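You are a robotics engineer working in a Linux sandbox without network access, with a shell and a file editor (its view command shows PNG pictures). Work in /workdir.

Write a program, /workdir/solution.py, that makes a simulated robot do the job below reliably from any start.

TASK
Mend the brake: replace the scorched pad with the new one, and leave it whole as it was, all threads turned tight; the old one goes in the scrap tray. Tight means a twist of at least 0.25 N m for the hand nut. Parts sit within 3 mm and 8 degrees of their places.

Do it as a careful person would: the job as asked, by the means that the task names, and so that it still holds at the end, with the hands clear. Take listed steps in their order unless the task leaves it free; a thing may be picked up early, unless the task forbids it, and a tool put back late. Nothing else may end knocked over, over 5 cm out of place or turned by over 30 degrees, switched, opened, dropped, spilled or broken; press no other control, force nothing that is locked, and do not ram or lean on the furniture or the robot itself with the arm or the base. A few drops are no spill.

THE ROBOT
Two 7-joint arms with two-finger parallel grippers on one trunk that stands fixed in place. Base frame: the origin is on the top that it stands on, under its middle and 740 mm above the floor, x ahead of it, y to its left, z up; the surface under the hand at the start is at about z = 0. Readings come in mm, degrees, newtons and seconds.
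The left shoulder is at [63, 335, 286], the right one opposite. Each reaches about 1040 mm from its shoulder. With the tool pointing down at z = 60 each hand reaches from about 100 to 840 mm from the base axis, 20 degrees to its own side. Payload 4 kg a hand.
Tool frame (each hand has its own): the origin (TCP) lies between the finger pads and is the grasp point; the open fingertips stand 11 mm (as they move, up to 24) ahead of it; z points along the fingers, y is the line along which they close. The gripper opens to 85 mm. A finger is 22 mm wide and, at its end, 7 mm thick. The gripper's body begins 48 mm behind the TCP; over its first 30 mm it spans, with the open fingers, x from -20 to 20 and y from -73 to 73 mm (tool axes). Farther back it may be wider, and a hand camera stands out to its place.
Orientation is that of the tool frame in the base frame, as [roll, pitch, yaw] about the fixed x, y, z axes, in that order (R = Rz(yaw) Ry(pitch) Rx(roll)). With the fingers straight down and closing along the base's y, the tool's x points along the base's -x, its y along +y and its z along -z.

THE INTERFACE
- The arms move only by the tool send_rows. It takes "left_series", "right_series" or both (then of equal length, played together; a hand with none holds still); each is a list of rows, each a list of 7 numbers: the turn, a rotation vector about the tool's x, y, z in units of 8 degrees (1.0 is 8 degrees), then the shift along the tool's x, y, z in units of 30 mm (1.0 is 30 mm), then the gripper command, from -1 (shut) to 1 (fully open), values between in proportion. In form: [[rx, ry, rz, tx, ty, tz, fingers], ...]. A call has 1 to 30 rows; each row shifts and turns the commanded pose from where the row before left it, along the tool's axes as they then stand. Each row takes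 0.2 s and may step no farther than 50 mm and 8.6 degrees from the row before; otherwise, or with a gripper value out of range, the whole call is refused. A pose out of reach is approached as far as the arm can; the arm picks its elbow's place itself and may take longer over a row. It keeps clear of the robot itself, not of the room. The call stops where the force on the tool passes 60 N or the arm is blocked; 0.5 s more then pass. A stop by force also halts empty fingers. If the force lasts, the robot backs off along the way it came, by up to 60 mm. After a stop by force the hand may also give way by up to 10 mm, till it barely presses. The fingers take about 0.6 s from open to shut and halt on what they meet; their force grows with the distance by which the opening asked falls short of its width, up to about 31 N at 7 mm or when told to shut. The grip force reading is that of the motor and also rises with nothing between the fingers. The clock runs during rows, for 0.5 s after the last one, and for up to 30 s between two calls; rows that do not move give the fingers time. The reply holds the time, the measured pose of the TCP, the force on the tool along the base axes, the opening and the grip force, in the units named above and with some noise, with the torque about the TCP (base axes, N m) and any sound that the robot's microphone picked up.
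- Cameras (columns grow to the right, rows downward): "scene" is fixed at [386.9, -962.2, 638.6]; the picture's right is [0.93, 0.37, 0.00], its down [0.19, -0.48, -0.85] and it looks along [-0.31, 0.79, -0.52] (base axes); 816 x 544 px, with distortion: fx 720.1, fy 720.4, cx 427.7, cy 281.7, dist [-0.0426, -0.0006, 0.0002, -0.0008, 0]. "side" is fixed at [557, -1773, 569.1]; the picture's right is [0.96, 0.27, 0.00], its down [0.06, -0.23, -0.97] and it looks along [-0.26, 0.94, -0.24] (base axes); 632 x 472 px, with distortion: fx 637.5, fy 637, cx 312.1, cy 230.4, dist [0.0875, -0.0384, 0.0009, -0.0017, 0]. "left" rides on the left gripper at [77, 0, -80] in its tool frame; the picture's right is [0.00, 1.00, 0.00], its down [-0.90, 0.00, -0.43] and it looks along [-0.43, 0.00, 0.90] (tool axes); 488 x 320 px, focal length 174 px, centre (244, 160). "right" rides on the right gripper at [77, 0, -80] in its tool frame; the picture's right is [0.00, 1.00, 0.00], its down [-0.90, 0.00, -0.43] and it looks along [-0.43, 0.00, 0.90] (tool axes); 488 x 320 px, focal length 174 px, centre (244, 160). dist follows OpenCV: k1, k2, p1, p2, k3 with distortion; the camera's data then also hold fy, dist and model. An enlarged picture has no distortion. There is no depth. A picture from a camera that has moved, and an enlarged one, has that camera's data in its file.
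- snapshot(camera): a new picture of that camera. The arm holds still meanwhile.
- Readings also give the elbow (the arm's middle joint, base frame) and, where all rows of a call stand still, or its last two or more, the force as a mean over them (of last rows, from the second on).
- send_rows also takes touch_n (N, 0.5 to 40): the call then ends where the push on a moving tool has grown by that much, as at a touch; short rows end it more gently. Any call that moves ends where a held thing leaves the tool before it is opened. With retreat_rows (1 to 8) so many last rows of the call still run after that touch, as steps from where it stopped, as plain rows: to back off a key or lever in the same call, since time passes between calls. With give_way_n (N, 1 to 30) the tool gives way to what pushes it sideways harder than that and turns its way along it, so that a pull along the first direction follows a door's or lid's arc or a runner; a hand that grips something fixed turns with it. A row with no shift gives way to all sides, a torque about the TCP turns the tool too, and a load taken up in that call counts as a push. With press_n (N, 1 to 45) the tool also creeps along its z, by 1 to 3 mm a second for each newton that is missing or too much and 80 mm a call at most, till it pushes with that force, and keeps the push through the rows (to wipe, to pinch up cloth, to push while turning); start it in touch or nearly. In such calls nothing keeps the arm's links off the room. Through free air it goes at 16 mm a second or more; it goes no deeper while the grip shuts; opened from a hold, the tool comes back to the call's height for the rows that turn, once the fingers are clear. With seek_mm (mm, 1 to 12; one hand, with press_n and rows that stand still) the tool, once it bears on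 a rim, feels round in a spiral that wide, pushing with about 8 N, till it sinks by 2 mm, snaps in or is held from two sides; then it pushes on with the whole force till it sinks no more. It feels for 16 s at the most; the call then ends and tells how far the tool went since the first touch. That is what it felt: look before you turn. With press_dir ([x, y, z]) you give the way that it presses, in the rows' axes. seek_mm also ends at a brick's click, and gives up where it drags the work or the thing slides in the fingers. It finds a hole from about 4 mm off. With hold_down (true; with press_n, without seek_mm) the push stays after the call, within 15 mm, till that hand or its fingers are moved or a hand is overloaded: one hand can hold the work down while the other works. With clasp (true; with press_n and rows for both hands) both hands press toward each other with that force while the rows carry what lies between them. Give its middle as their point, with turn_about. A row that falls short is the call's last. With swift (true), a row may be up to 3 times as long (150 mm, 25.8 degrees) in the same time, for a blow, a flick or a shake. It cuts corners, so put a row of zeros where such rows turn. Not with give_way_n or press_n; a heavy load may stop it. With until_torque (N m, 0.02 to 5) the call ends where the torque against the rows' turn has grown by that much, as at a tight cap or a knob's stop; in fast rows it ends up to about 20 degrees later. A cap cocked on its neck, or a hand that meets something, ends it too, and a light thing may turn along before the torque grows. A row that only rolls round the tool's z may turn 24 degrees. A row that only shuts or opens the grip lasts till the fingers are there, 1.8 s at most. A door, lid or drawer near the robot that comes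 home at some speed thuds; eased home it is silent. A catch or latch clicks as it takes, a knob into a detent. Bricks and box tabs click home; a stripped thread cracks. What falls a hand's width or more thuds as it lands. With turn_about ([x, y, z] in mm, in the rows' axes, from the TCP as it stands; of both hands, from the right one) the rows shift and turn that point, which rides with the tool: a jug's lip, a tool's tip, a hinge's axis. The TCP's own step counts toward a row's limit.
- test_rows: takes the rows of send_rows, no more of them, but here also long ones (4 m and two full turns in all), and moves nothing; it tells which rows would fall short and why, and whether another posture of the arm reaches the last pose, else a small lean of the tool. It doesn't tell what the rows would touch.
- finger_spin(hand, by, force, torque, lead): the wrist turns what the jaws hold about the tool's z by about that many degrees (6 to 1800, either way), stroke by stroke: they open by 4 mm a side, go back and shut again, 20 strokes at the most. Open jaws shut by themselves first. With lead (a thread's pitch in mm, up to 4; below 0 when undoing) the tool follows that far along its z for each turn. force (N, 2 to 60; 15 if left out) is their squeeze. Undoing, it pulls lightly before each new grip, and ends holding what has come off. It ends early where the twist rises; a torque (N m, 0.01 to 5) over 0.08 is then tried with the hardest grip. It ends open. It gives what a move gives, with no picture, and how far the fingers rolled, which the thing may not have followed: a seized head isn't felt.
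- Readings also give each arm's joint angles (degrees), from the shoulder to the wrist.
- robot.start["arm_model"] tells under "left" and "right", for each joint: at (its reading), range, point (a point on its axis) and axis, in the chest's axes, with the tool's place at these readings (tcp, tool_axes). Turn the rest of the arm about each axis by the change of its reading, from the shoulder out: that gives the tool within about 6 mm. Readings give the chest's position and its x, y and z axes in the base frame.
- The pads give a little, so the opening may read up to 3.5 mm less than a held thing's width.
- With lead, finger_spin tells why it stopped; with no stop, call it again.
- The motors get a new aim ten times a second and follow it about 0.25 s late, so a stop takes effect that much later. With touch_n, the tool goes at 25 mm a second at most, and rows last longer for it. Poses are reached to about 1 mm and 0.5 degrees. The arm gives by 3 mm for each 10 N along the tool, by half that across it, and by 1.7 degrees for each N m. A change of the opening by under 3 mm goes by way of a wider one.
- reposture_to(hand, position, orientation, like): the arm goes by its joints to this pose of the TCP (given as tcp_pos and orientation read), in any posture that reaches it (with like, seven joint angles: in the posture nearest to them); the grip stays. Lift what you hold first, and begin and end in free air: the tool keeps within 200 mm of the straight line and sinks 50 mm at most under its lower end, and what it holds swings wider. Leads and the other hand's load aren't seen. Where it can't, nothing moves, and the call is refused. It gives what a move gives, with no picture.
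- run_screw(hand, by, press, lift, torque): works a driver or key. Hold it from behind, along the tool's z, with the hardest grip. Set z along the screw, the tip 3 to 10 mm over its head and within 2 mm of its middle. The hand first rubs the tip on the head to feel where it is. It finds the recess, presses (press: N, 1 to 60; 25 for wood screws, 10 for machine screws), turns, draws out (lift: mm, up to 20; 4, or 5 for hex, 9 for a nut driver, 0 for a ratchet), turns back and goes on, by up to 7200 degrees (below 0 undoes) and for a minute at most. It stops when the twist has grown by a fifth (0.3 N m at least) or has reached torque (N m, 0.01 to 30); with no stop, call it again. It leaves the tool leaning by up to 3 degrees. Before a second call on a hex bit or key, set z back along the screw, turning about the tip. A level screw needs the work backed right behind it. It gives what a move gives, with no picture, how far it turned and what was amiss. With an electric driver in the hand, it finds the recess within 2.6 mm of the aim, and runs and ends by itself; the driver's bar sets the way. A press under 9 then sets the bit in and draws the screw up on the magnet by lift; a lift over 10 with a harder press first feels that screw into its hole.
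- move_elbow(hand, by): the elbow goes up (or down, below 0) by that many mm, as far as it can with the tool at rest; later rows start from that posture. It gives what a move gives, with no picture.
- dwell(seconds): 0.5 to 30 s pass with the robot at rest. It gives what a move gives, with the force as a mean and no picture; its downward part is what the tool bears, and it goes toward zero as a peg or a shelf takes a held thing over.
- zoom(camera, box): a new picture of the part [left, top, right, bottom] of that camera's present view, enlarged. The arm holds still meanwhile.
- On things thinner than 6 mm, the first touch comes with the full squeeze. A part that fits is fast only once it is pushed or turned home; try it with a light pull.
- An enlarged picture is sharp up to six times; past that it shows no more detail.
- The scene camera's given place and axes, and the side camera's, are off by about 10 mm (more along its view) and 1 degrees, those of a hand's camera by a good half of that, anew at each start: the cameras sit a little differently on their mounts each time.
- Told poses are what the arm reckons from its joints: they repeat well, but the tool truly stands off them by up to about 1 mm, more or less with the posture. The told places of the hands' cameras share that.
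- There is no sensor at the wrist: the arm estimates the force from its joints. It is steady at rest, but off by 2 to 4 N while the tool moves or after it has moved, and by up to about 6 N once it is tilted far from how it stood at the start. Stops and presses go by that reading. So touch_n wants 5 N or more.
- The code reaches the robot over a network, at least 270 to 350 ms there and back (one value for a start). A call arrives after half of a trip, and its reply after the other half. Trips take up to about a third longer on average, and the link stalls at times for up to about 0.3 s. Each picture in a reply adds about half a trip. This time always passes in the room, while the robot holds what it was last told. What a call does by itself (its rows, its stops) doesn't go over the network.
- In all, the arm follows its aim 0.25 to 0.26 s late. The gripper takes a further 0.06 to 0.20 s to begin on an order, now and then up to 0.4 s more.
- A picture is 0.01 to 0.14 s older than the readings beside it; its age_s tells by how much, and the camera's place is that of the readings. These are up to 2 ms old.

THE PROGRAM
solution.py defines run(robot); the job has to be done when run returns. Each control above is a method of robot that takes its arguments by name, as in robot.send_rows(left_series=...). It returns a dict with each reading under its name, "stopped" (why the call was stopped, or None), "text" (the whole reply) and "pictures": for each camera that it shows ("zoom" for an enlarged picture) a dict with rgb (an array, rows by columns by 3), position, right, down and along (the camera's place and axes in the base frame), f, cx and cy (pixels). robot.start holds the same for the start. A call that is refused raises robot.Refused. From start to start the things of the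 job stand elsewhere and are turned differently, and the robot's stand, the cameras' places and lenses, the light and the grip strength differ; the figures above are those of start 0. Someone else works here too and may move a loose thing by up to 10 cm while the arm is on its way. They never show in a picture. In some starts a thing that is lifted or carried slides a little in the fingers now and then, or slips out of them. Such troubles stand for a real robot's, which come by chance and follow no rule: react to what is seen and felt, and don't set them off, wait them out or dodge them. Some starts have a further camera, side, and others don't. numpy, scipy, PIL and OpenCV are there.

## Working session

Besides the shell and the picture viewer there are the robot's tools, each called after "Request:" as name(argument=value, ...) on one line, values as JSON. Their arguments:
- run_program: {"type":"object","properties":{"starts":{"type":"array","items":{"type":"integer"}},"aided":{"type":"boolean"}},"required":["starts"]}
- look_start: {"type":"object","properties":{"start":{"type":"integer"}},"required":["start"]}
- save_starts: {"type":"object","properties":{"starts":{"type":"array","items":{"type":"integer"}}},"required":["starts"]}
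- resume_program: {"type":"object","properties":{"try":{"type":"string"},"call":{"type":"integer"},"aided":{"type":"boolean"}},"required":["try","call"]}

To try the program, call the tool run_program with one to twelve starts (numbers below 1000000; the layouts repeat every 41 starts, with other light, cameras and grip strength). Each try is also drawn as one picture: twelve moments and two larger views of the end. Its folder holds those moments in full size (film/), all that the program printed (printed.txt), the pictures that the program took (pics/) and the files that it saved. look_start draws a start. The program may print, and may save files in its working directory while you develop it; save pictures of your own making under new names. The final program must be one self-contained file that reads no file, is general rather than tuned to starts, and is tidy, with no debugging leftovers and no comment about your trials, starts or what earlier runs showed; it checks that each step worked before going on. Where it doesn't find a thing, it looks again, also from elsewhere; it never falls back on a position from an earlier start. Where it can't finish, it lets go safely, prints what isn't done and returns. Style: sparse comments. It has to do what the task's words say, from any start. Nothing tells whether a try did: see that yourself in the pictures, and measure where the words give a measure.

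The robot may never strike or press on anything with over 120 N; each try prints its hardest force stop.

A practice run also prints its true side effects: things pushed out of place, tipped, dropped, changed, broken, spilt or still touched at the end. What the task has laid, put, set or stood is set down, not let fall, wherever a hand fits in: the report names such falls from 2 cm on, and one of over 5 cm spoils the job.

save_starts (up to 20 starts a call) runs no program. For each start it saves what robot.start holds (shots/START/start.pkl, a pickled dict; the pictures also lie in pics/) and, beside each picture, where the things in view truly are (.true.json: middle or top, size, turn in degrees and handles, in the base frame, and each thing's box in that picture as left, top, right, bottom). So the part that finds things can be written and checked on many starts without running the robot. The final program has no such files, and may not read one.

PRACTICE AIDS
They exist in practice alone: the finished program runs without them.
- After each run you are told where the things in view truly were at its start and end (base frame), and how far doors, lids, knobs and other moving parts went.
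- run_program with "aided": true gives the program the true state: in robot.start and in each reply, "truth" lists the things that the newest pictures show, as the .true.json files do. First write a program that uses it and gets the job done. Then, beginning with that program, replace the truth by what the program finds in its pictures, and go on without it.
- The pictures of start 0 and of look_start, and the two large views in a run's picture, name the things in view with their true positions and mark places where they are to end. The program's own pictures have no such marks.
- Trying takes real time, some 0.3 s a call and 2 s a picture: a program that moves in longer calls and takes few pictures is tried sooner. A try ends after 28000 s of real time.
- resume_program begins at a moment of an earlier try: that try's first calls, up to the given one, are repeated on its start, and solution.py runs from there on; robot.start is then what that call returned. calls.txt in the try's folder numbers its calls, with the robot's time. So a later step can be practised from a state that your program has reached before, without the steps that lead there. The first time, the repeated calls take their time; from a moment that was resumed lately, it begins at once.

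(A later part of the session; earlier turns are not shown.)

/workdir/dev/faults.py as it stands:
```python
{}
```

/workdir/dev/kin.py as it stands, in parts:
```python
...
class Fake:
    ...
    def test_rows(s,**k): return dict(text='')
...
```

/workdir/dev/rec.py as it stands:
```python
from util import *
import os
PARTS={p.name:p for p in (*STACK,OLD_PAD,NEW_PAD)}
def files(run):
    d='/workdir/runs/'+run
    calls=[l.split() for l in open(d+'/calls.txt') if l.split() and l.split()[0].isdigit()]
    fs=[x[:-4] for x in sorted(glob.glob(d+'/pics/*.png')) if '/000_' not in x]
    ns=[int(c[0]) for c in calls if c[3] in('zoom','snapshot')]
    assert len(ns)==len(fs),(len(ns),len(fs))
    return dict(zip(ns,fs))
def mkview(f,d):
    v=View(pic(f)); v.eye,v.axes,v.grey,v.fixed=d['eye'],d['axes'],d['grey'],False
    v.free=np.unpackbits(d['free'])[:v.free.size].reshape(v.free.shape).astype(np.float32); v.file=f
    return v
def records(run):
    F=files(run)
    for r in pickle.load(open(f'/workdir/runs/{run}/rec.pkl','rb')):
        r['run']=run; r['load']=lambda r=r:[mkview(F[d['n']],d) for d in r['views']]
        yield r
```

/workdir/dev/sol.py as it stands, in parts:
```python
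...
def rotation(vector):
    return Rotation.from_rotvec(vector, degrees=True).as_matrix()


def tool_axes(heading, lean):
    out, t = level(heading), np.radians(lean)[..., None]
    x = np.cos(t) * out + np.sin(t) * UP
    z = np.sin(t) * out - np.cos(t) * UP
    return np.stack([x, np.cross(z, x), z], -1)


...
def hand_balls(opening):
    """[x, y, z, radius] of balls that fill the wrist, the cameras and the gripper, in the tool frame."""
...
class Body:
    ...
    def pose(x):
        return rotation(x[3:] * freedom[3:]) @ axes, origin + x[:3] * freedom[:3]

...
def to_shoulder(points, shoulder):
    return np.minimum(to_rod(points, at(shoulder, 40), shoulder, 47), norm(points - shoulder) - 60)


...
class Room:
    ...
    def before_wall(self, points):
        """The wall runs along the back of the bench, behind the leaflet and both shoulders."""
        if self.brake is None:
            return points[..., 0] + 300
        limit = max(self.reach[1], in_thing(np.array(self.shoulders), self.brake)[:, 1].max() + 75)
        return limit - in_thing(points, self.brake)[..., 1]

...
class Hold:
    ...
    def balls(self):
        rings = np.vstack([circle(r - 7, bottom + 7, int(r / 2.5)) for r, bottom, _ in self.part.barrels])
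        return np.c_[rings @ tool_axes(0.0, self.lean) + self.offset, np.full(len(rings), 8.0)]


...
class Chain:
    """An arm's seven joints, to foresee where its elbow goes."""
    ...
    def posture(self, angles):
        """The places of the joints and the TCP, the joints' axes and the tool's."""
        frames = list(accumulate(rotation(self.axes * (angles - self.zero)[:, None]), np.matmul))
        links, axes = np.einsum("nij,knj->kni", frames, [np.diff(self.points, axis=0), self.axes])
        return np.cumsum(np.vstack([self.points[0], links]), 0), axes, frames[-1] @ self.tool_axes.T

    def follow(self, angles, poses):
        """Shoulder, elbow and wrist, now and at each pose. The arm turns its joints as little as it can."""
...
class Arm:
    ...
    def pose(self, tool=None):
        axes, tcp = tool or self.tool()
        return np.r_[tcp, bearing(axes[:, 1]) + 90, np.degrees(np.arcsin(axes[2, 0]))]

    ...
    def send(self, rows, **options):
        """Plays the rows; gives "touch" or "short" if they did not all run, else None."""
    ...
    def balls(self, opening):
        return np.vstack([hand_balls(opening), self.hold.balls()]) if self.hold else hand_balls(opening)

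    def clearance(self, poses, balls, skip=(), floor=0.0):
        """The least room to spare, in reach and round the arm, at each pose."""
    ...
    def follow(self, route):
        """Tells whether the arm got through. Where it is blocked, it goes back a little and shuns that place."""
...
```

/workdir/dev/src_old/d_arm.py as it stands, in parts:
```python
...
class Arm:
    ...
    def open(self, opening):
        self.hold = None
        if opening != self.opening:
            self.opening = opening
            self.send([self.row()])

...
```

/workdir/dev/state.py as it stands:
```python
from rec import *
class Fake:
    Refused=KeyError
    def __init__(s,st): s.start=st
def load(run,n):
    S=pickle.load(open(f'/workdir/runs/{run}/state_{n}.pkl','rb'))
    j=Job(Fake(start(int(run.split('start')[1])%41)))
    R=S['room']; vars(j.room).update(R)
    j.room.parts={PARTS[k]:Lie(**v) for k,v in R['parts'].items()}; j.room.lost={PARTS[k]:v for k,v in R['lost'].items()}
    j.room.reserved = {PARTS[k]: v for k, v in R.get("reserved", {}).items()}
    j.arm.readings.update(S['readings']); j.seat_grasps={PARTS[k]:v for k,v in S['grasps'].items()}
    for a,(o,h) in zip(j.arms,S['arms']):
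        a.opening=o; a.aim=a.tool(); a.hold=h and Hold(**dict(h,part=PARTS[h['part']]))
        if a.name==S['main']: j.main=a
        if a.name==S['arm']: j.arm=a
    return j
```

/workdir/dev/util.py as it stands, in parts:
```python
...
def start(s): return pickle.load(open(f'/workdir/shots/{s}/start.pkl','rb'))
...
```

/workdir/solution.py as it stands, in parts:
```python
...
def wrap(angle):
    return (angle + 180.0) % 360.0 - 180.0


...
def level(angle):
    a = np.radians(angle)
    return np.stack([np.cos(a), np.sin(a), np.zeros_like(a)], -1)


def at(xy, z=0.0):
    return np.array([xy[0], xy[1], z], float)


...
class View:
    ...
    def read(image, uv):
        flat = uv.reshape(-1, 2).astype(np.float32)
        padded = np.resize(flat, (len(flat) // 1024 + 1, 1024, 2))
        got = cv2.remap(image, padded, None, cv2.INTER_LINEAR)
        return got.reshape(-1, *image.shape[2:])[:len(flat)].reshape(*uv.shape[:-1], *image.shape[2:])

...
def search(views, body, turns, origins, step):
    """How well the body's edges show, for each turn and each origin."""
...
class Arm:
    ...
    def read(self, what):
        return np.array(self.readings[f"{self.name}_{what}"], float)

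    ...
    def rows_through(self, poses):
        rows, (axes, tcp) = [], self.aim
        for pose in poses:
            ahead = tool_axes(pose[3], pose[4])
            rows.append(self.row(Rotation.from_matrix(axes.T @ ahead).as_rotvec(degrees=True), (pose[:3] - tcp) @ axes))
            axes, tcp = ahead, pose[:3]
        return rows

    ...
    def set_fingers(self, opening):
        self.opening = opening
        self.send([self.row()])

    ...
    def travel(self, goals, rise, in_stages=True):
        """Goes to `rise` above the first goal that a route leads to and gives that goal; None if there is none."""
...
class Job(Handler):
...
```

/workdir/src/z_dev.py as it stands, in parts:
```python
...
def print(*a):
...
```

View /workdir/runs/043_start352/film.png

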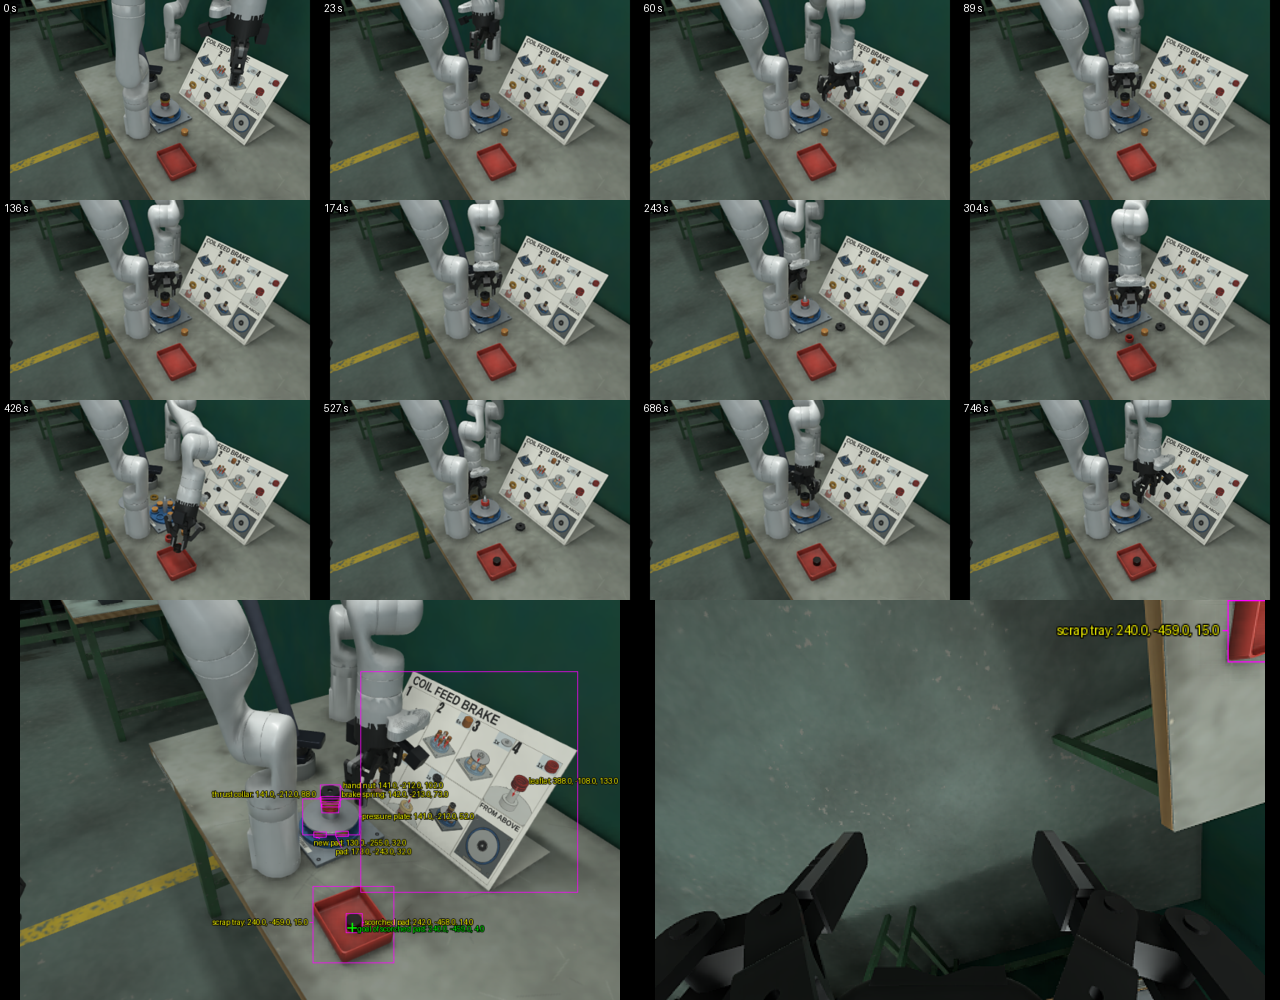

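```bash
cd /workdir/dev && cat > q216.py <<'E'
from state import *
j=load('043_start352',174)
model,chest,moves=pickle.load(open('/workdir/runs/043_start352/moves.pkl','rb'))
a=j.arms[0]
a.chain=Chain(model['left'],chest)
for m in moves:
    if m['n'] in (104,118,216):
        rows=np.array(m['kw']['left_series']); axes,tcp=m['aim']; poses=[]
        for row in rows:
            axes,tcp=axes@rotation(8*row[:3]),tcp+axes@(30*row[3:6]); poses.append(a.pose((axes,tcp)))
        poses=np.array(poses)
        s,e,w=a.chain.follow(np.array(m['q0']),poses)
        print(m['n'],m['q0'],'->',m['q1'],m['e1'],m['p1'],m['dt'])
        cl=a.clearance(poses,a.balls(53))
        for p,x,c in zip(poses,e[1:],cl): print(np.round(p),np.round(x),round(float(j.room.before_wall(x))-48), round(c,1))
E
python3 q216.py; grep -n "^\[21[56] " ../runs/043_start352/log.txt | cut -c1-700
```

```text
104 [72.3, 41.6, -16.2, 78.0, 12.1, 62.0, -45.4] -> [73.9, 68.8, -19.7, 35.7, 18.8, 77.3, -10.8] [174.0, -43.9, 440.0] [192.2, -351.9, 64.2] 5.299999999999983
[ 138. -187.  146.  -45.   -0.] [148.  83. 615.] 138 19.4
[ 134. -163.  146.  -45.   -0.] [146. 100. 628.] 128 28.8
[ 139. -162.  146.  -53.   -0.] [154. 101. 626.] 121 29.7
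[ 144. -161.  146.  -60.   -0.] [161. 103. 625.] 115 31.0
[ 149. -160.  146.  -68.   -0.] [169. 104. 624.] 108 32.9
[ 154. -159.  146.  -75.   -0.] [177. 106. 622.] 102 35.3
[ 161. -191.  146.  -75.   -0.] [180.  84. 605.] 115 15.2
[ 167. -223.  146.  -75.   -0.] [182.  62. 586.] 129 16.3
[ 173. -256.  146.  -75.   -0.] [183.  39. 564.] 145 15.5
[ 179. -288.  146.  -75.   -0.] [181.  16. 538.] 163 6.9
[ 185. -320.  146.  -75.   -0.] [176. -10. 505.] 184 6.3
[ 192. -352.  146.  -75.   -0.] [166. -38. 459.] 211 12.8
[ 192. -352.  119.  -75.   -0.] [170. -40. 454.] 209 18.7
[ 192. -352.   91.  -75.   -0.] [173. -42. 447.] 208 21.2
[ 192. -352.   64.  -75.   -0.] [176. -45. 438.] 209 16.8
118 [74.1, 68.8, -19.3, 35.5, 18.4, 77.4, -10.7] -> [73.2, 60.2, -19.7, 39.6, 17.3, 81.9, -11.1] [170.0, -17.2, 497.0] [187.3, -328.9, 145.5] 7.7999999999999545
[ 192. -352.   64.  -75.   -0.] [173. -45. 439.] 211 16.8
[ 192. -352.   91.  -75.   -0.] [171. -42. 448.] 210 21.2
[ 192. -352.  119.  -75.   -0.] [168. -40. 455.] 211 18.7
[ 192. -352.  146.  -75.   -0.] [164. -39. 459.] 213 12.8
[ 185. -320.  146.  -75.   -0.] [173. -10. 507.] 186 6.3
[ 179. -288.  146.  -75.   -0.] [177.  15. 539.] 165 6.9
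[ 173. -256.  146.  -75.   -0.] [179.  39. 565.] 148 15.5
[ 167. -223.  146.  -75.   -0.] [178.  62. 588.] 132 16.3
[ 161. -191.  146.  -75.   -0.] [176.  84. 607.] 118 15.2
[ 154. -159.  146.  -75.   -0.] [173. 106. 624.] 105 35.3
[ 149. -160.  146.  -68.   -0.] [165. 104. 625.] 112 32.9
[ 144. -161.  146.  -60.   -0.] [157. 103. 626.] 118 31.0
[ 139. -162.  146.  -53.   -0.] [149. 101. 627.] 125 29.7
[ 134. -163.  146.  -45.   -0.] [142. 100. 628.] 131 28.8
[ 138. -187.  146.  -45.   -0.] [144.  83. 616.] 141 19.4
[ 142. -212.  146.  -45.   -0.] [146.  66. 602.] 152 23.5
216 [73.3, 60.2, -19.8, 39.1, 17.3, 82.5, -11.0] -> [24.2, 48.8, -96.3, 67.9, 53.3, 107.8, -38.1] [349.9, 213.0, 568.2] [293.3, -83.4, 364.7] 11.0
[ 187. -329.  150.  -75.    0.] [170. -17. 497.] 193 6.5
[ 205. -305.  172.  -73.    0.] [182.   7. 526.] 168 24.7
[ 221. -280.  194.  -72.    0.] [191.  31. 551.] 145 44.7
[ 236. -255.  215.  -71.    0.] [197.  55. 574.] 123 63.9
[ 249. -230.  237.  -69.    1.] [200.  80. 594.] 103 69.2
[ 261. -204.  259.  -68.    1.] [201. 105. 612.] 85 67.0
[ 271. -179.  281.  -67.    1.] [200. 130. 628.] 69 60.5
[ 280. -153.  303.  -65.    1.] [196. 154. 643.] 54 54.5
[ 287. -127.  324.  -64.    1.] [191. 177. 655.] 42 49.1
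[ 293. -101.  346.  -63.    1.] [183. 199. 666.] 32 44.2
[297. -76. 368. -61.   1.] [174. 220. 676.] 23 39.8
[300. -51. 390. -60.   1.] [163. 240. 684.] 17 36.1
[279. -25. 389. -59.   1.] [142. 263. 693.] 16 33.8
[259.   0. 387. -58.   1.] [119. 286. 700.] 16 31.3
[239.  27. 386. -57.   0.] [ 95. 308. 705.] 17 28.5
[220.  53. 385. -56.   0.] [ 70. 329. 707.] 20 25.5
[220.  53. 358. -56.   0.] [ 72. 328. 706.] 20 25.7
[220.  53. 332. -56.   0.] [ 76. 325. 706.] 19 26.2
[220.  53. 305. -56.   0.] [ 82. 320. 706.] 19 4.3
229:[216 353]    send l 19  [293.3, -83.4, 364.7] [-179.9   -1.5  -62.6] F [0.3, 0.0, 0.7] Tz 0.02 w 53.60 q3 -96.30 q6 107.80 EL 195 -96 300 ['the left upper arm leant on something, up to 30 N', 'stops so far: 1', 'stopped in row 13 (left hand): the arm was blocked; the commanded pose is now the measured one']
```

```bash
cd /workdir && cat build.sh && ./build.sh final && cp solution.py dev/keep_tmp.py && cat >> solution.py <<'E'


def run(robot):
    import pickle
    job = Job(robot)
    a, b = job.arms
    out = []
    def probe(tag):
        for phi in (0, 45, 90):
            for z in (15, 50, 85, 120, 155, 190, 230, 280, 340):
                for rel in (0, 45, 90, 180):
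                    h = float(wrap(phi + 180 + rel))
                    first = np.r_[at(b.shoulder, z) + 230 * level(phi), h, 0]
                    poses = np.array([np.r_[300, -60, 250, wrap(h + 80) * 0.5 - 80, 0], first, np.r_[at(b.shoulder, z) + 60 * level(phi), h, 0]])
                    try:
                        text = robot.test_rows(left_series=a.rows_through(poses))["text"]
                    except robot.Refused as e:
                        text = "REFUSED " + str(e)
                    out.append((tag, phi, z, rel, text, b.read("joint angles"), b.read("elbow")))
    a.travel([np.array([330, -60, 330, -80, 0.0])], 0)
    b.travel([np.array([-103, -781, 330, 110, 0.0])], 0) 
    print(a.pose(), b.pose())
    probe("aside")
    a.opening = 30
    a.set_fingers(30)
    b.travel([np.array([400, -600, 330, 110, 0.0])], 0)
    print(a.pose(), b.pose())
    probe("ahead")
    pickle.dump((out, a.shoulder, b.shoulder), open("probe.pkl", "wb"))
E
```

```text
#!/bin/bash
# build.sh: with the development tail (faults from dev/faults.py); build.sh final: without
cd /workdir
if [ "$1" = final ]; then cat src/[a-y]_*.py > solution.py
else cat src/[a-z]_*.py > solution.py; python - <<'P'
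import pickle,numpy as np
F=eval(open('dev/faults.py').read())
F={tuple(int(round(v)) for v in pickle.load(open(f'shots/{s}/start.pkl','rb'))['right_tcp_pos'][:2]):f for s,f in F.items()}
s=open('solution.py').read().replace('__FAULTS__',repr(F)); open('solution.py','w').write(s)
P
fi
python -m py_compile solution.py && wc -l solution.py
1990 solution.py
```

Request:
run_program(starts=[24])

```text
start 24: the program ran to its end; ended at 115 s after 225 calls; force stops 0; side effects: none; picture: runs/044_start24/film.png
truly, at the start (base frame, mm): new pad middle [244.0, -306.0, 10.0], turned -99.0 degrees; pad middle [172.0, -243.0, 32.0], turned -45.0 degrees; pad middle [110.0, -181.0, 32.0], turned -45.0 degrees; pad middle [99.0, -224.0, 32.0], turned -45.0 degrees; pressure plate middle [141.0, -212.0, 52.0], turned -45.0 degrees; brake spring middle [141.0, -212.0, 73.0], turned -45.0 degrees; thrust collar middle [141.0, -212.0, 88.0], turned -45.0 degrees; hand nut middle [141.0, -212.0, 102.0], turned -45.0 degrees; scorched pad middle [130.0, -255.0, 32.0], turned -45.0 degrees; scrap tray top [240.0, -459.0, 4.0], turned 130.0 degrees; leaflet middle [388.0, -108.0, 133.0], turned -42.0 degrees; scrap tray middle [240.0, -459.0, 15.0], turned 130.0 degrees
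truly, at the end (base frame, mm): new pad middle [244.0, -306.0, 10.0], turned -99.0 degrees; pad middle [172.0, -243.0, 32.0], turned -45.0 degrees; pad middle [110.0, -181.0, 32.0], turned -45.0 degrees; pad middle [99.0, -224.0, 32.0], turned -45.0 degrees; pressure plate middle [141.0, -212.0, 52.0], turned -45.0 degrees; brake spring middle [141.0, -212.0, 73.0], turned -45.0 degrees; thrust collar middle [141.0, -212.0, 88.0], turned -45.0 degrees; hand nut middle [141.0, -212.0, 102.0], turned -45.0 degrees; scorched pad middle [130.0, -255.0, 32.0], turned -45.0 degrees; scrap tray top [240.0, -459.0, 4.0], turned 130.0 degrees; leaflet middle [388.0, -108.0, 133.0], turned -42.0 degrees; scrap tray middle [240.0, -459.0, 15.0], turned 130.0 degrees
[330.3 -59.9 330.  -80.1   0. ] [-1.03300000e+02 -7.80800000e+02  3.30700000e+02  1.10099825e+02
  1.00000000e-01]
[330.3 -59.8 329.9 -80.1   0. ] [ 4.000e+02 -5.994e+02  3.298e+02  1.100e+02 -1.000e-01]
```

```bash
cd /workdir && cp dev/keep_tmp.py solution.py && cd dev && cat > probe.py <<'E'
import pickle,re,numpy as np,collections
out,sa,sb=pickle.load(open('/workdir/runs/044_start24/probe.pkl','rb'))
print(sb, out[0][5], out[-1][5]); print(out[0][4][:400])
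T=collections.defaultdict(dict)
for tag,phi,z,rel,text,q,e in out:
    m=re.search(r'row (\d): ([^;]*); short by ([\d.]+) mm',text)
    T[tag,phi,rel][z]=('  - ' if not m else '%4.0f'%(60+float(m[3]))+('' if m[1]=='3' and 'other arm' in m[2] else '?'))
print('z',' '*14,*['%4d'%z for z in next(iter(T.values()))])
for k,v in T.items(): print('%-5s %3d %3d   '%k,*v.values())
E
python3 probe.py
```

```text
[  60.  -329.9  285.7] [ -80.3   28.1   50.6   73.7  -21.4   87.9 -121.6] [-79.1  31.4 -69.4  80.4  29.2  87.8 121.6]
left hand would fall short: row 3 (row 3: the arm would meet the robot's body; short by 97.0 mm and 0.0 degrees; no clear posture reaches the last pose from here)
z                  15   50   85  120  155  190  230  280  340
aside   0   0     157?  157?  157?  157  161  166   68?   90?  118?
aside   0  45     137?  137?  138  142  145  130   68?   90?  118?
aside   0  90     134?  134?  134?  134?  134?  136   68?   90?  118?
aside   0 180     118  113  113  114  120  122   68?   90?  116?
aside  45   0     153?  153?  153?  156  160  162  150   84   65
aside  45  45     134?  134?  138  142  145  130  110   95   77
aside  45  90     130?  130?  130?  130?  130?  133  138  136  104
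aside  45 180     113  109  109?  113?  117  120  117   68   - 
aside  90   0     149?  149?  150?  152  152  152  140   92   65
aside  90  45     130?  132?  133  134  134  121  107   92   69
aside  90  90     126?  126?  126?  126?  128?  129  129  124   92
aside  90 180     105?  105?  108?  108?  108  108  105   -    - 
ahead   0   0     157?  157?  157?  157  161  166   68?   90?  118?
ahead   0  45     137?  137?  138  142  145  130   68?   90?  118?
ahead   0  90     125?  125?  125?  125?  126  130   68?   90?  118?
ahead   0 180     118  113  113  114  120  122   68?   90?  116?
ahead  45   0     153?  153?  153?  156  160  164  150   81   73
ahead  45  45     134?  134?  138  142  145  132  110   96   83
ahead  45  90     122  122?  122?  122?  125  129  132  114   87
ahead  45 180     113  109  109?  113?  117  120  117   80   73
ahead  90   0     149?  149?  150?  152  152  152  140   88   - 
ahead  90  45     130?  132?  133  134  134  121  107   80   68
ahead  90  90     118?  118?  118?  120?  121  121  121  104?   75
ahead  90 180     105?  105?  108?  108?  108  109  107   69   - 
```

```bash
cd /workdir/dev && cat >> probe.py <<'E'
from state import *
print('model minus real')
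def bound(phi,z,rel,op):
    r=np.arange(60,230.)
    poses=np.c_[at(sb,z)+r[:,None]*level(phi),np.full(len(r),phi+180+rel),0*r]
    axes,tcp=tool_axes(poses[:,3],poses[:,4]),poses[:,:3]
    balls=hand_balls(op)
    hand,radii=tcp[:,None]+balls[:,:3]@axes.transpose(0,2,1),balls[:,3]
    g=[(to_shoulder(hand,sb)+1-radii).min(1)]+EXTRA(tcp,axes,op)
    g=np.min(g,0)
    return r[g<0].max() if (g<0).any() else np.nan
def EXTRA(tcp,axes,op):
    return [to_shoulder(tcp-back*axes[...,2],sb)-radius for back,radius in ((115,62),(230,57))]
import sys
if len(sys.argv)>1: exec(open(sys.argv[1]).read())
for k,v in T.items():
    print('%-5s %3d %3d   '%k,*['%4.0f'%(bound(k[1],z,k[2],85 if k[0]=='aside' else 30)-float(x.strip(' ?').replace('-','nan'))) for z,x in v.items()])
E
python3 probe.py | sed -n '/model minus/,$p'
```

```text
model minus real
aside   0   0      -8   -8   -8   -8   -1   -5   83  nan  nan
aside   0  45     -12  -12  -13   -5   -9  -10   39    6  -51
aside   0  90     -16  -16  -16  -16  -14  -12   63   33  -31
aside   0 180      -9    3    0   -4    0   -2   38  nan  nan
aside  45   0      -4   -4   -4   -7    0   -1    1  nan  nan
aside  45  45      -9   -9  -13   -5   -9  -10   -3    1  -10
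aside  45  90     -12  -12  -12  -12  -10   -9   -7  -13  -17
aside  45 180      -4    7    4   -3    3    0  -11  nan  nan
aside  90   0       0    0   -1   -3    8    9   11  nan  nan
aside  90  45      -5   -7   -8    3    2   -1    0    4   -2
aside  90  90      -8   -8   -8   -8   -8   -5    2   -1   -5
aside  90 180       4   11    5    2   12   12    1  nan  nan
ahead   0   0      -8   -8   -8   -8   -1   -5   83  -22  nan
ahead   0  45     -12  -12  -13   -5   -9  -10   38    0  -49
ahead   0  90     -14   -9  -12  -14   -6  -10   55   11  -47
ahead   0 180      -9    3    0   -4    0   -2   38  -22  nan
ahead  45   0      -4   -4   -4   -7    0   -3    1  -13  nan
ahead  45  45      -9   -9  -13   -5   -9  -12   -4   -6  -14
ahead  45  90     -11   -6   -9  -11   -5   -9   -9  -13  -16
ahead  45 180      -4    7    4   -3    3    0  -11  -12  nan
ahead  90   0       0    0   -1   -3    8    9   11  -20  nan
ahead  90  45      -5   -7   -8    3    2   -1   -1   10    1
ahead  90  90      -7   -2   -5   -9   -1   -1    2   -3   -4
ahead  90 180       4   11    5    2   12   11   -1   -1  nan
```

```bash
cd /workdir/dev && cat > p2.py <<'E'
model,chest,moves=pickle.load(open('/workdir/runs/043_start352/moves.pkl','rb'))
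st=start(24)
ch=Chain(st['arm_model']['right'],st['chest position'])
P=ch.posture(np.array(out[0][5]))[0]; print(np.round(P,1)); print(np.round(ch.posture(np.array(out[-1][5]))[0][:3],1))
s2=P[1]
def bound(phi,z,rel,op):
    r=np.arange(60,230.)
    poses=np.c_[at(sb,z)+r[:,None]*level(phi),np.full(len(r),phi+180+rel),0*r]
    axes,tcp=tool_axes(poses[:,3],poses[:,4]),poses[:,:3]
    balls=hand_balls(op)
    hand,radii=tcp[:,None]+balls[:,:3]@axes.transpose(0,2,1),balls[:,3]
    g=[(to_shoulder(hand,s2)-4-radii).min(1)]+[to_shoulder(tcp-back*axes[...,2],s2)-radius for back,radius in ((108,64),(230,57))]
    g=np.min(g,0)
    return r[g<0].max() if (g<0).any() else np.nan
E
python3 probe.py p2.py | sed -n '/model minus/,$p'
```

```text
model minus real
[[  60.  -329.9  157.4]
 [  54.7 -330.8  285.7]
 [  65.1 -429.6  471.3]
 [  86.5 -530.8  654.6]
 [ -37.6 -698.   644.1]
 [-102.9 -781.3  639.9]
 [-102.4 -781.2  472.5]
 [-102.1 -780.9  330.4]]
[[  60.  -329.9  157.4]
 [  54.7 -330.9  285.7]
 [  69.2 -439.8  465.3]]
aside   0   0      -8   -8   -8   -8   -1   -5   83  -26  nan
aside   0  45     -12  -12  -13   -5   -9  -12   39    6  -47
aside   0  90     -16  -16  -16  -16  -16  -12   63   33  -29
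aside   0 180     -11   -2   -6   -9   -4   -4   39  -26  nan
aside  45   0      -3   -3   -3   -6    1   -1    2  -19  nan
aside  45  45      -9   -9  -13   -5   -9  -11    0    4   -3
aside  45  90     -11  -11  -11  -11  -11   -8   -6  -12  -14
aside  45 180      -5    3   -1   -7    0   -1   -9   -3  nan
aside  90   0       4    4    3    1   12   13   15  -23  nan
aside  90  45      -3   -5   -6    6    4    1    7   12   10
aside  90  90      -4   -4   -4   -4   -6   -1    6    4    2
aside  90 180       6   10    4    2   12   14    6  nan  nan
ahead   0   0      -8   -8   -8   -8   -1   -5   83  -21  nan
ahead   0  45     -12  -12  -13   -5   -9  -12   39    0  -48
ahead   0  90     -15  -14  -15  -15  -10  -12   55   12  -46
ahead   0 180     -11   -2   -6   -9   -4   -4   39  -21  nan
ahead  45   0      -3   -3   -3   -6    1   -3    2  -11  nan
ahead  45  45      -9   -9  -13   -5   -9  -13   -2   -4  -12
ahead  45  90     -11  -10  -11  -11   -8  -10   -8  -11  -14
ahead  45 180      -5    3   -1   -7    0   -1   -9  -10  nan
ahead  90   0       4    4    3    1   12   13   15  -14  nan
ahead  90  45      -3   -5   -6    6    4    1    4   15    7
ahead  90  90      -3   -3   -3   -5   -1    1    6    2    1
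ahead  90 180       6   10    4    2   12   13    4    5  nan
```

```bash
cd /workdir/dev && cat > p2.py <<'E'
s2=sb+[4,-4,0]
def bound(phi,z,rel,op):
    r=np.arange(60,230.)
    poses=np.c_[at(sb,z)+r[:,None]*level(phi),np.full(len(r),phi+180+rel),0*r]
    axes,tcp=tool_axes(poses[:,3],poses[:,4]),poses[:,:3]
    balls=hand_balls(op)
    hand,radii=tcp[:,None]+balls[:,:3]@axes.transpose(0,2,1),balls[:,3]
    g=[(to_shoulder(hand,s2)-radii-0.2*abs(balls[:,1])-1).min(1)]+[to_shoulder(tcp-back*axes[...,2],s2)-radius for back,radius in ((108,62),(230,57))]
    g=np.min(g,0)
    return r[g<0].max() if (g<0).any() else np.nan
E
python3 probe.py p2.py | sed -n '/model minus/,$p'; grep -n "shoulder" ../src/*.py | grep -v "^../src/d_arm" | cut -c1-150
```

```text
model minus real
aside   0   0      -2   -2   -2   -2    5    1   89  -19  nan
aside   0  45       1    1    0    8    4    1   55   24  -30
aside   0  90       1    1    1    1    1    5   79   51  -11
aside   0 180      -5    7    4   -2    3    3   46  -19  nan
aside  45   0      -2   -2   -2   -5    2    1    3  -16  nan
aside  45  45       0    0   -4    4    0   -3    8   14    6
aside  45  90       1    1    1    1    1    4    5    1   -1
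aside  45 180      -4    7    4   -5    2    1   -7    0  nan
aside  90   0      -2   -2   -3   -5    6    7    9  -29  nan
aside  90  45       0   -2   -3    8    7    2    8   14   11
aside  90  90       1    1    1    1   -1    4   10    9    7
aside  90 180       0    7    1   -4    7    9    1  nan  nan
ahead   0   0      -2   -2   -2   -2    5    1   89   -8  -50
ahead   0  45       1    1    0    8    4    1   50   11  -38
ahead   0  90       0    0    0    0   -1    2   70   29  -36
ahead   0 180      -5    7    4   -2    3    3   46   -8  -48
ahead  45   0      -2   -2   -2   -5    2   -1    3   -3   -9
ahead  45  45       0    0   -4    4    0   -5    4    0   -8
ahead  45  90      -1   -1   -1   -1   -4   -1    2    1   -9
ahead  45 180      -4    7    4   -5    2    1   -7   -2   -9
ahead  90   0      -2   -2   -3   -5    6    7    9  -14  nan
ahead  90  45       0   -2   -3    8    7    2    3   13    4
ahead  90  90      -1   -1   -1   -3   -4    3    9    7   -1
ahead  90 180       0    7    1   -4    7    8   -1    5  nan
../src/c_room.py:45:def to_shoulder(points, shoulder):
../src/c_room.py:46:    return np.minimum(to_rod(points, at(shoulder, 40), shoulder, 47), norm(points - shoulder) - 60)
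../src/c_room.py:49:def along_links(shoulder, elbow, wrist):
../src/c_room.py:50:    return np.stack([shoulder + t * (elbow - shoulder) for t in (0.4, 0.6, 0.8, 1.0)]
../src/c_room.py:54:def highest_elbow(shoulder, wrist):
../src/c_room.py:55:    reach = norm(wrist - shoulder)[..., None]
../src/c_room.py:56:    ahead = (wrist - shoulder) / reach
../src/c_room.py:60:    return shoulder + along * ahead + np.sqrt(np.maximum(UPPER_ARM ** 2 - along ** 2, 0)) * above
../src/c_room.py:70:        self.shoulders = []
../src/c_room.py:127:        return np.min([to_mast(points)] + [to_shoulder(points, shoulder) for shoulder in self.shoulders], 0)
../src/c_room.py:157:        """The wall runs along the back of the bench, behind the leaflet and both shoulders."""
../src/c_room.py:160:        limit = max(self.reach[1], in_thing(np.array(self.shoulders), self.brake)[:, 1].max() + 75)
../src/c_room.py:165:        feet = [circle(45, 0, 8) + at(xy) for xy in [(0, 0), *self.shoulders]]
../src/c_room.py:177:        cost += sum(50 * (to_rod(at(shoulder), self.stud, spots, 110) < 0) for shoulder in self.shoulders)
../src/e_look.py:98:        out = bearing(spot - arm.shoulder)
../src/e_look.py:109:        self.main = self.arm = max(self.arms, key=lambda arm: norm(at(arm.shoulder) - near))
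../src/e_look.py:152:            arm.go(goals, abs(wrap(HEADINGS - bearing(room.stud - arm.shoulder) - side)), opening=NUT.opening)
../src/f_job.py:28:        for shoulder in self.room.shoulders:
../src/f_job.py:29:            if norm(at(middle - shoulder)) < 80:
../src/f_job.py:30:                return HOVER * (UP + 0.7 * level(bearing(middle - shoulder))), [part]
../src/f_job.py:203:        headings = bearing(self.room.stud - self.main.shoulder) + span(150, 5)
../src/f_job.py:215:        out = bearing(self.room.stud - self.main.shoulder)
../src/z_dev.py:96:    pts = np.vstack([np.linspace(a.shoulder, e, 10)[3:], np.linspace(e, w, 8)])
```

```bash
cd /workdir && grep -l "send.*out of reach" runs/0[34]*/log.txt | while read f; do echo $f $(grep -c "send.*out of reach" $f) $(grep "send.*out of reach" $f | head -1 | sed 's/.*approached as far as the arm can//' | cut -c1-90); done; ls runs/0[34]*/log.txt | wc -l; dev/L 043_start330 0 1000 150 | grep -n -B7 -A3 PRINT | head -70
```

```text
runs/040_start313/log.txt 1 : row 9 (row 9: the arm would meet the other arm; short by 6.0 mm and 0.0 degrees)']
runs/043_start352/log.txt 4 : row 5 (row 5: the arm would meet the other arm; short by 10.0 mm and 0.0 degrees)']
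102
193-[172 393] send r 8 [148.8, 49.7, 145.0] [-179.9 0.2 150.1] F [-0.1, -0.1, 0.1] w 34.30 
194-[173 397] send r 16 {'touch_n': 9} [149.3, 50.1, 99.8] [-179.8 0.1 150. ] F [-0.1, -0.4, 0.7] w 34.30 ["stopped in row 14 (right hand): touch
195-[173 397] felt 83.30 16.50 brake spring [149.4 50. 83.5]
196-[174 405] send r 3 {'press_n': 8, 'seek_mm': 7} [150.5, 50.6, 98.8] [-179.3 0. 150.5] F [-0.3, -0.9, 0.9] w 33.90 ['the right tool went since the firs
197-[175 407] send r 4 {'touch_n': 9} [150.2, 50.8, 98.6] [-179.7 0.2 150.6] F [-0.2, -0.6, 1.0] w 33.90 ["stopped in row 3 (right hand): touch
198-[175 407] felt 83.30 15.30 brake spring [150.3 50.6 82.3]
199-[176 408] send r 4 [150.1, 51.1, 146.3] [179.9 0.1 150.5] F [0.3, -1.0, -0.4] w 33.90 
200:[176 408] PRINT Setback: the brake spring does not go into its place.
201-[178 411] send r 7 [160.2, 191.2, 65.5] [179.8 0.1 120. ] F [0.6, -0.3, 0.4] w 33.90 
202-[179 414] send r 14 {'touch_n': 7} [159.7, 190.6, 35.6] [179.9 0.1 120. ] F [-0.6, -0.5, 1.9] w 33.90 ["stopped in row 10 (right hand): touch
203-[179 414] felt 12.30 23.30 brake spring [159.8 190.5 19.3]
204-[180 416] send r 2 [159.9, 190.2, 64.5] [179.8 0.1 120. ] F [-0.2, 0.3, 0.1] w 33.90 
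205:[180 416] PRINT Setback: the brake spring does not come to rest there.
206-[182 421] send r 14 [179.2, -90.0, 63.7] [180. 0. 104.7] F [0.2, 0.7, 0.3] w 33.10 
207-[183 423] send r 13 {'touch_n': 7} [180.2, -89.2, 35.8] [180. 0. 104.9] F [0.2, 0.6, 0.5] w 33.10 ["stopped in row 9 (right hand): touch
208-[183 423] felt 12.30 23.50 brake spring [180.2 -89.3 19.5]
--
290-[259 622] align [ 211.3 -248.1 90.4] 0.92
291-[259 622] align [ 213. -289.3 92.6] 0.38
292-[259 622] align [ 211.3 -248.1 90.5] 0.91
293-[260 622] shifted scorched pad [ 218.1 -247.9 14. ] 12.00 -> [ 219.1 -247.9 14. ] tilt 0/0 met 0.77 1.00 true ([218.0, -248.0, 14.0], 0, -118.0)
294-[260 622] STEP let_go
295-[261 624] send r 1 [178.2, -208.0, 189.6] [-179.8 0. 30.3] F [0.2, 0.4, 0.2] w 62.00 
296-[262 626] send r 1 [178.2, -208.0, 189.6] [-179.8 0. 30.3] F [0.2, 0.6, -0.1] w 62.00 
297:[262 626] PRINT The brake is mended.
```

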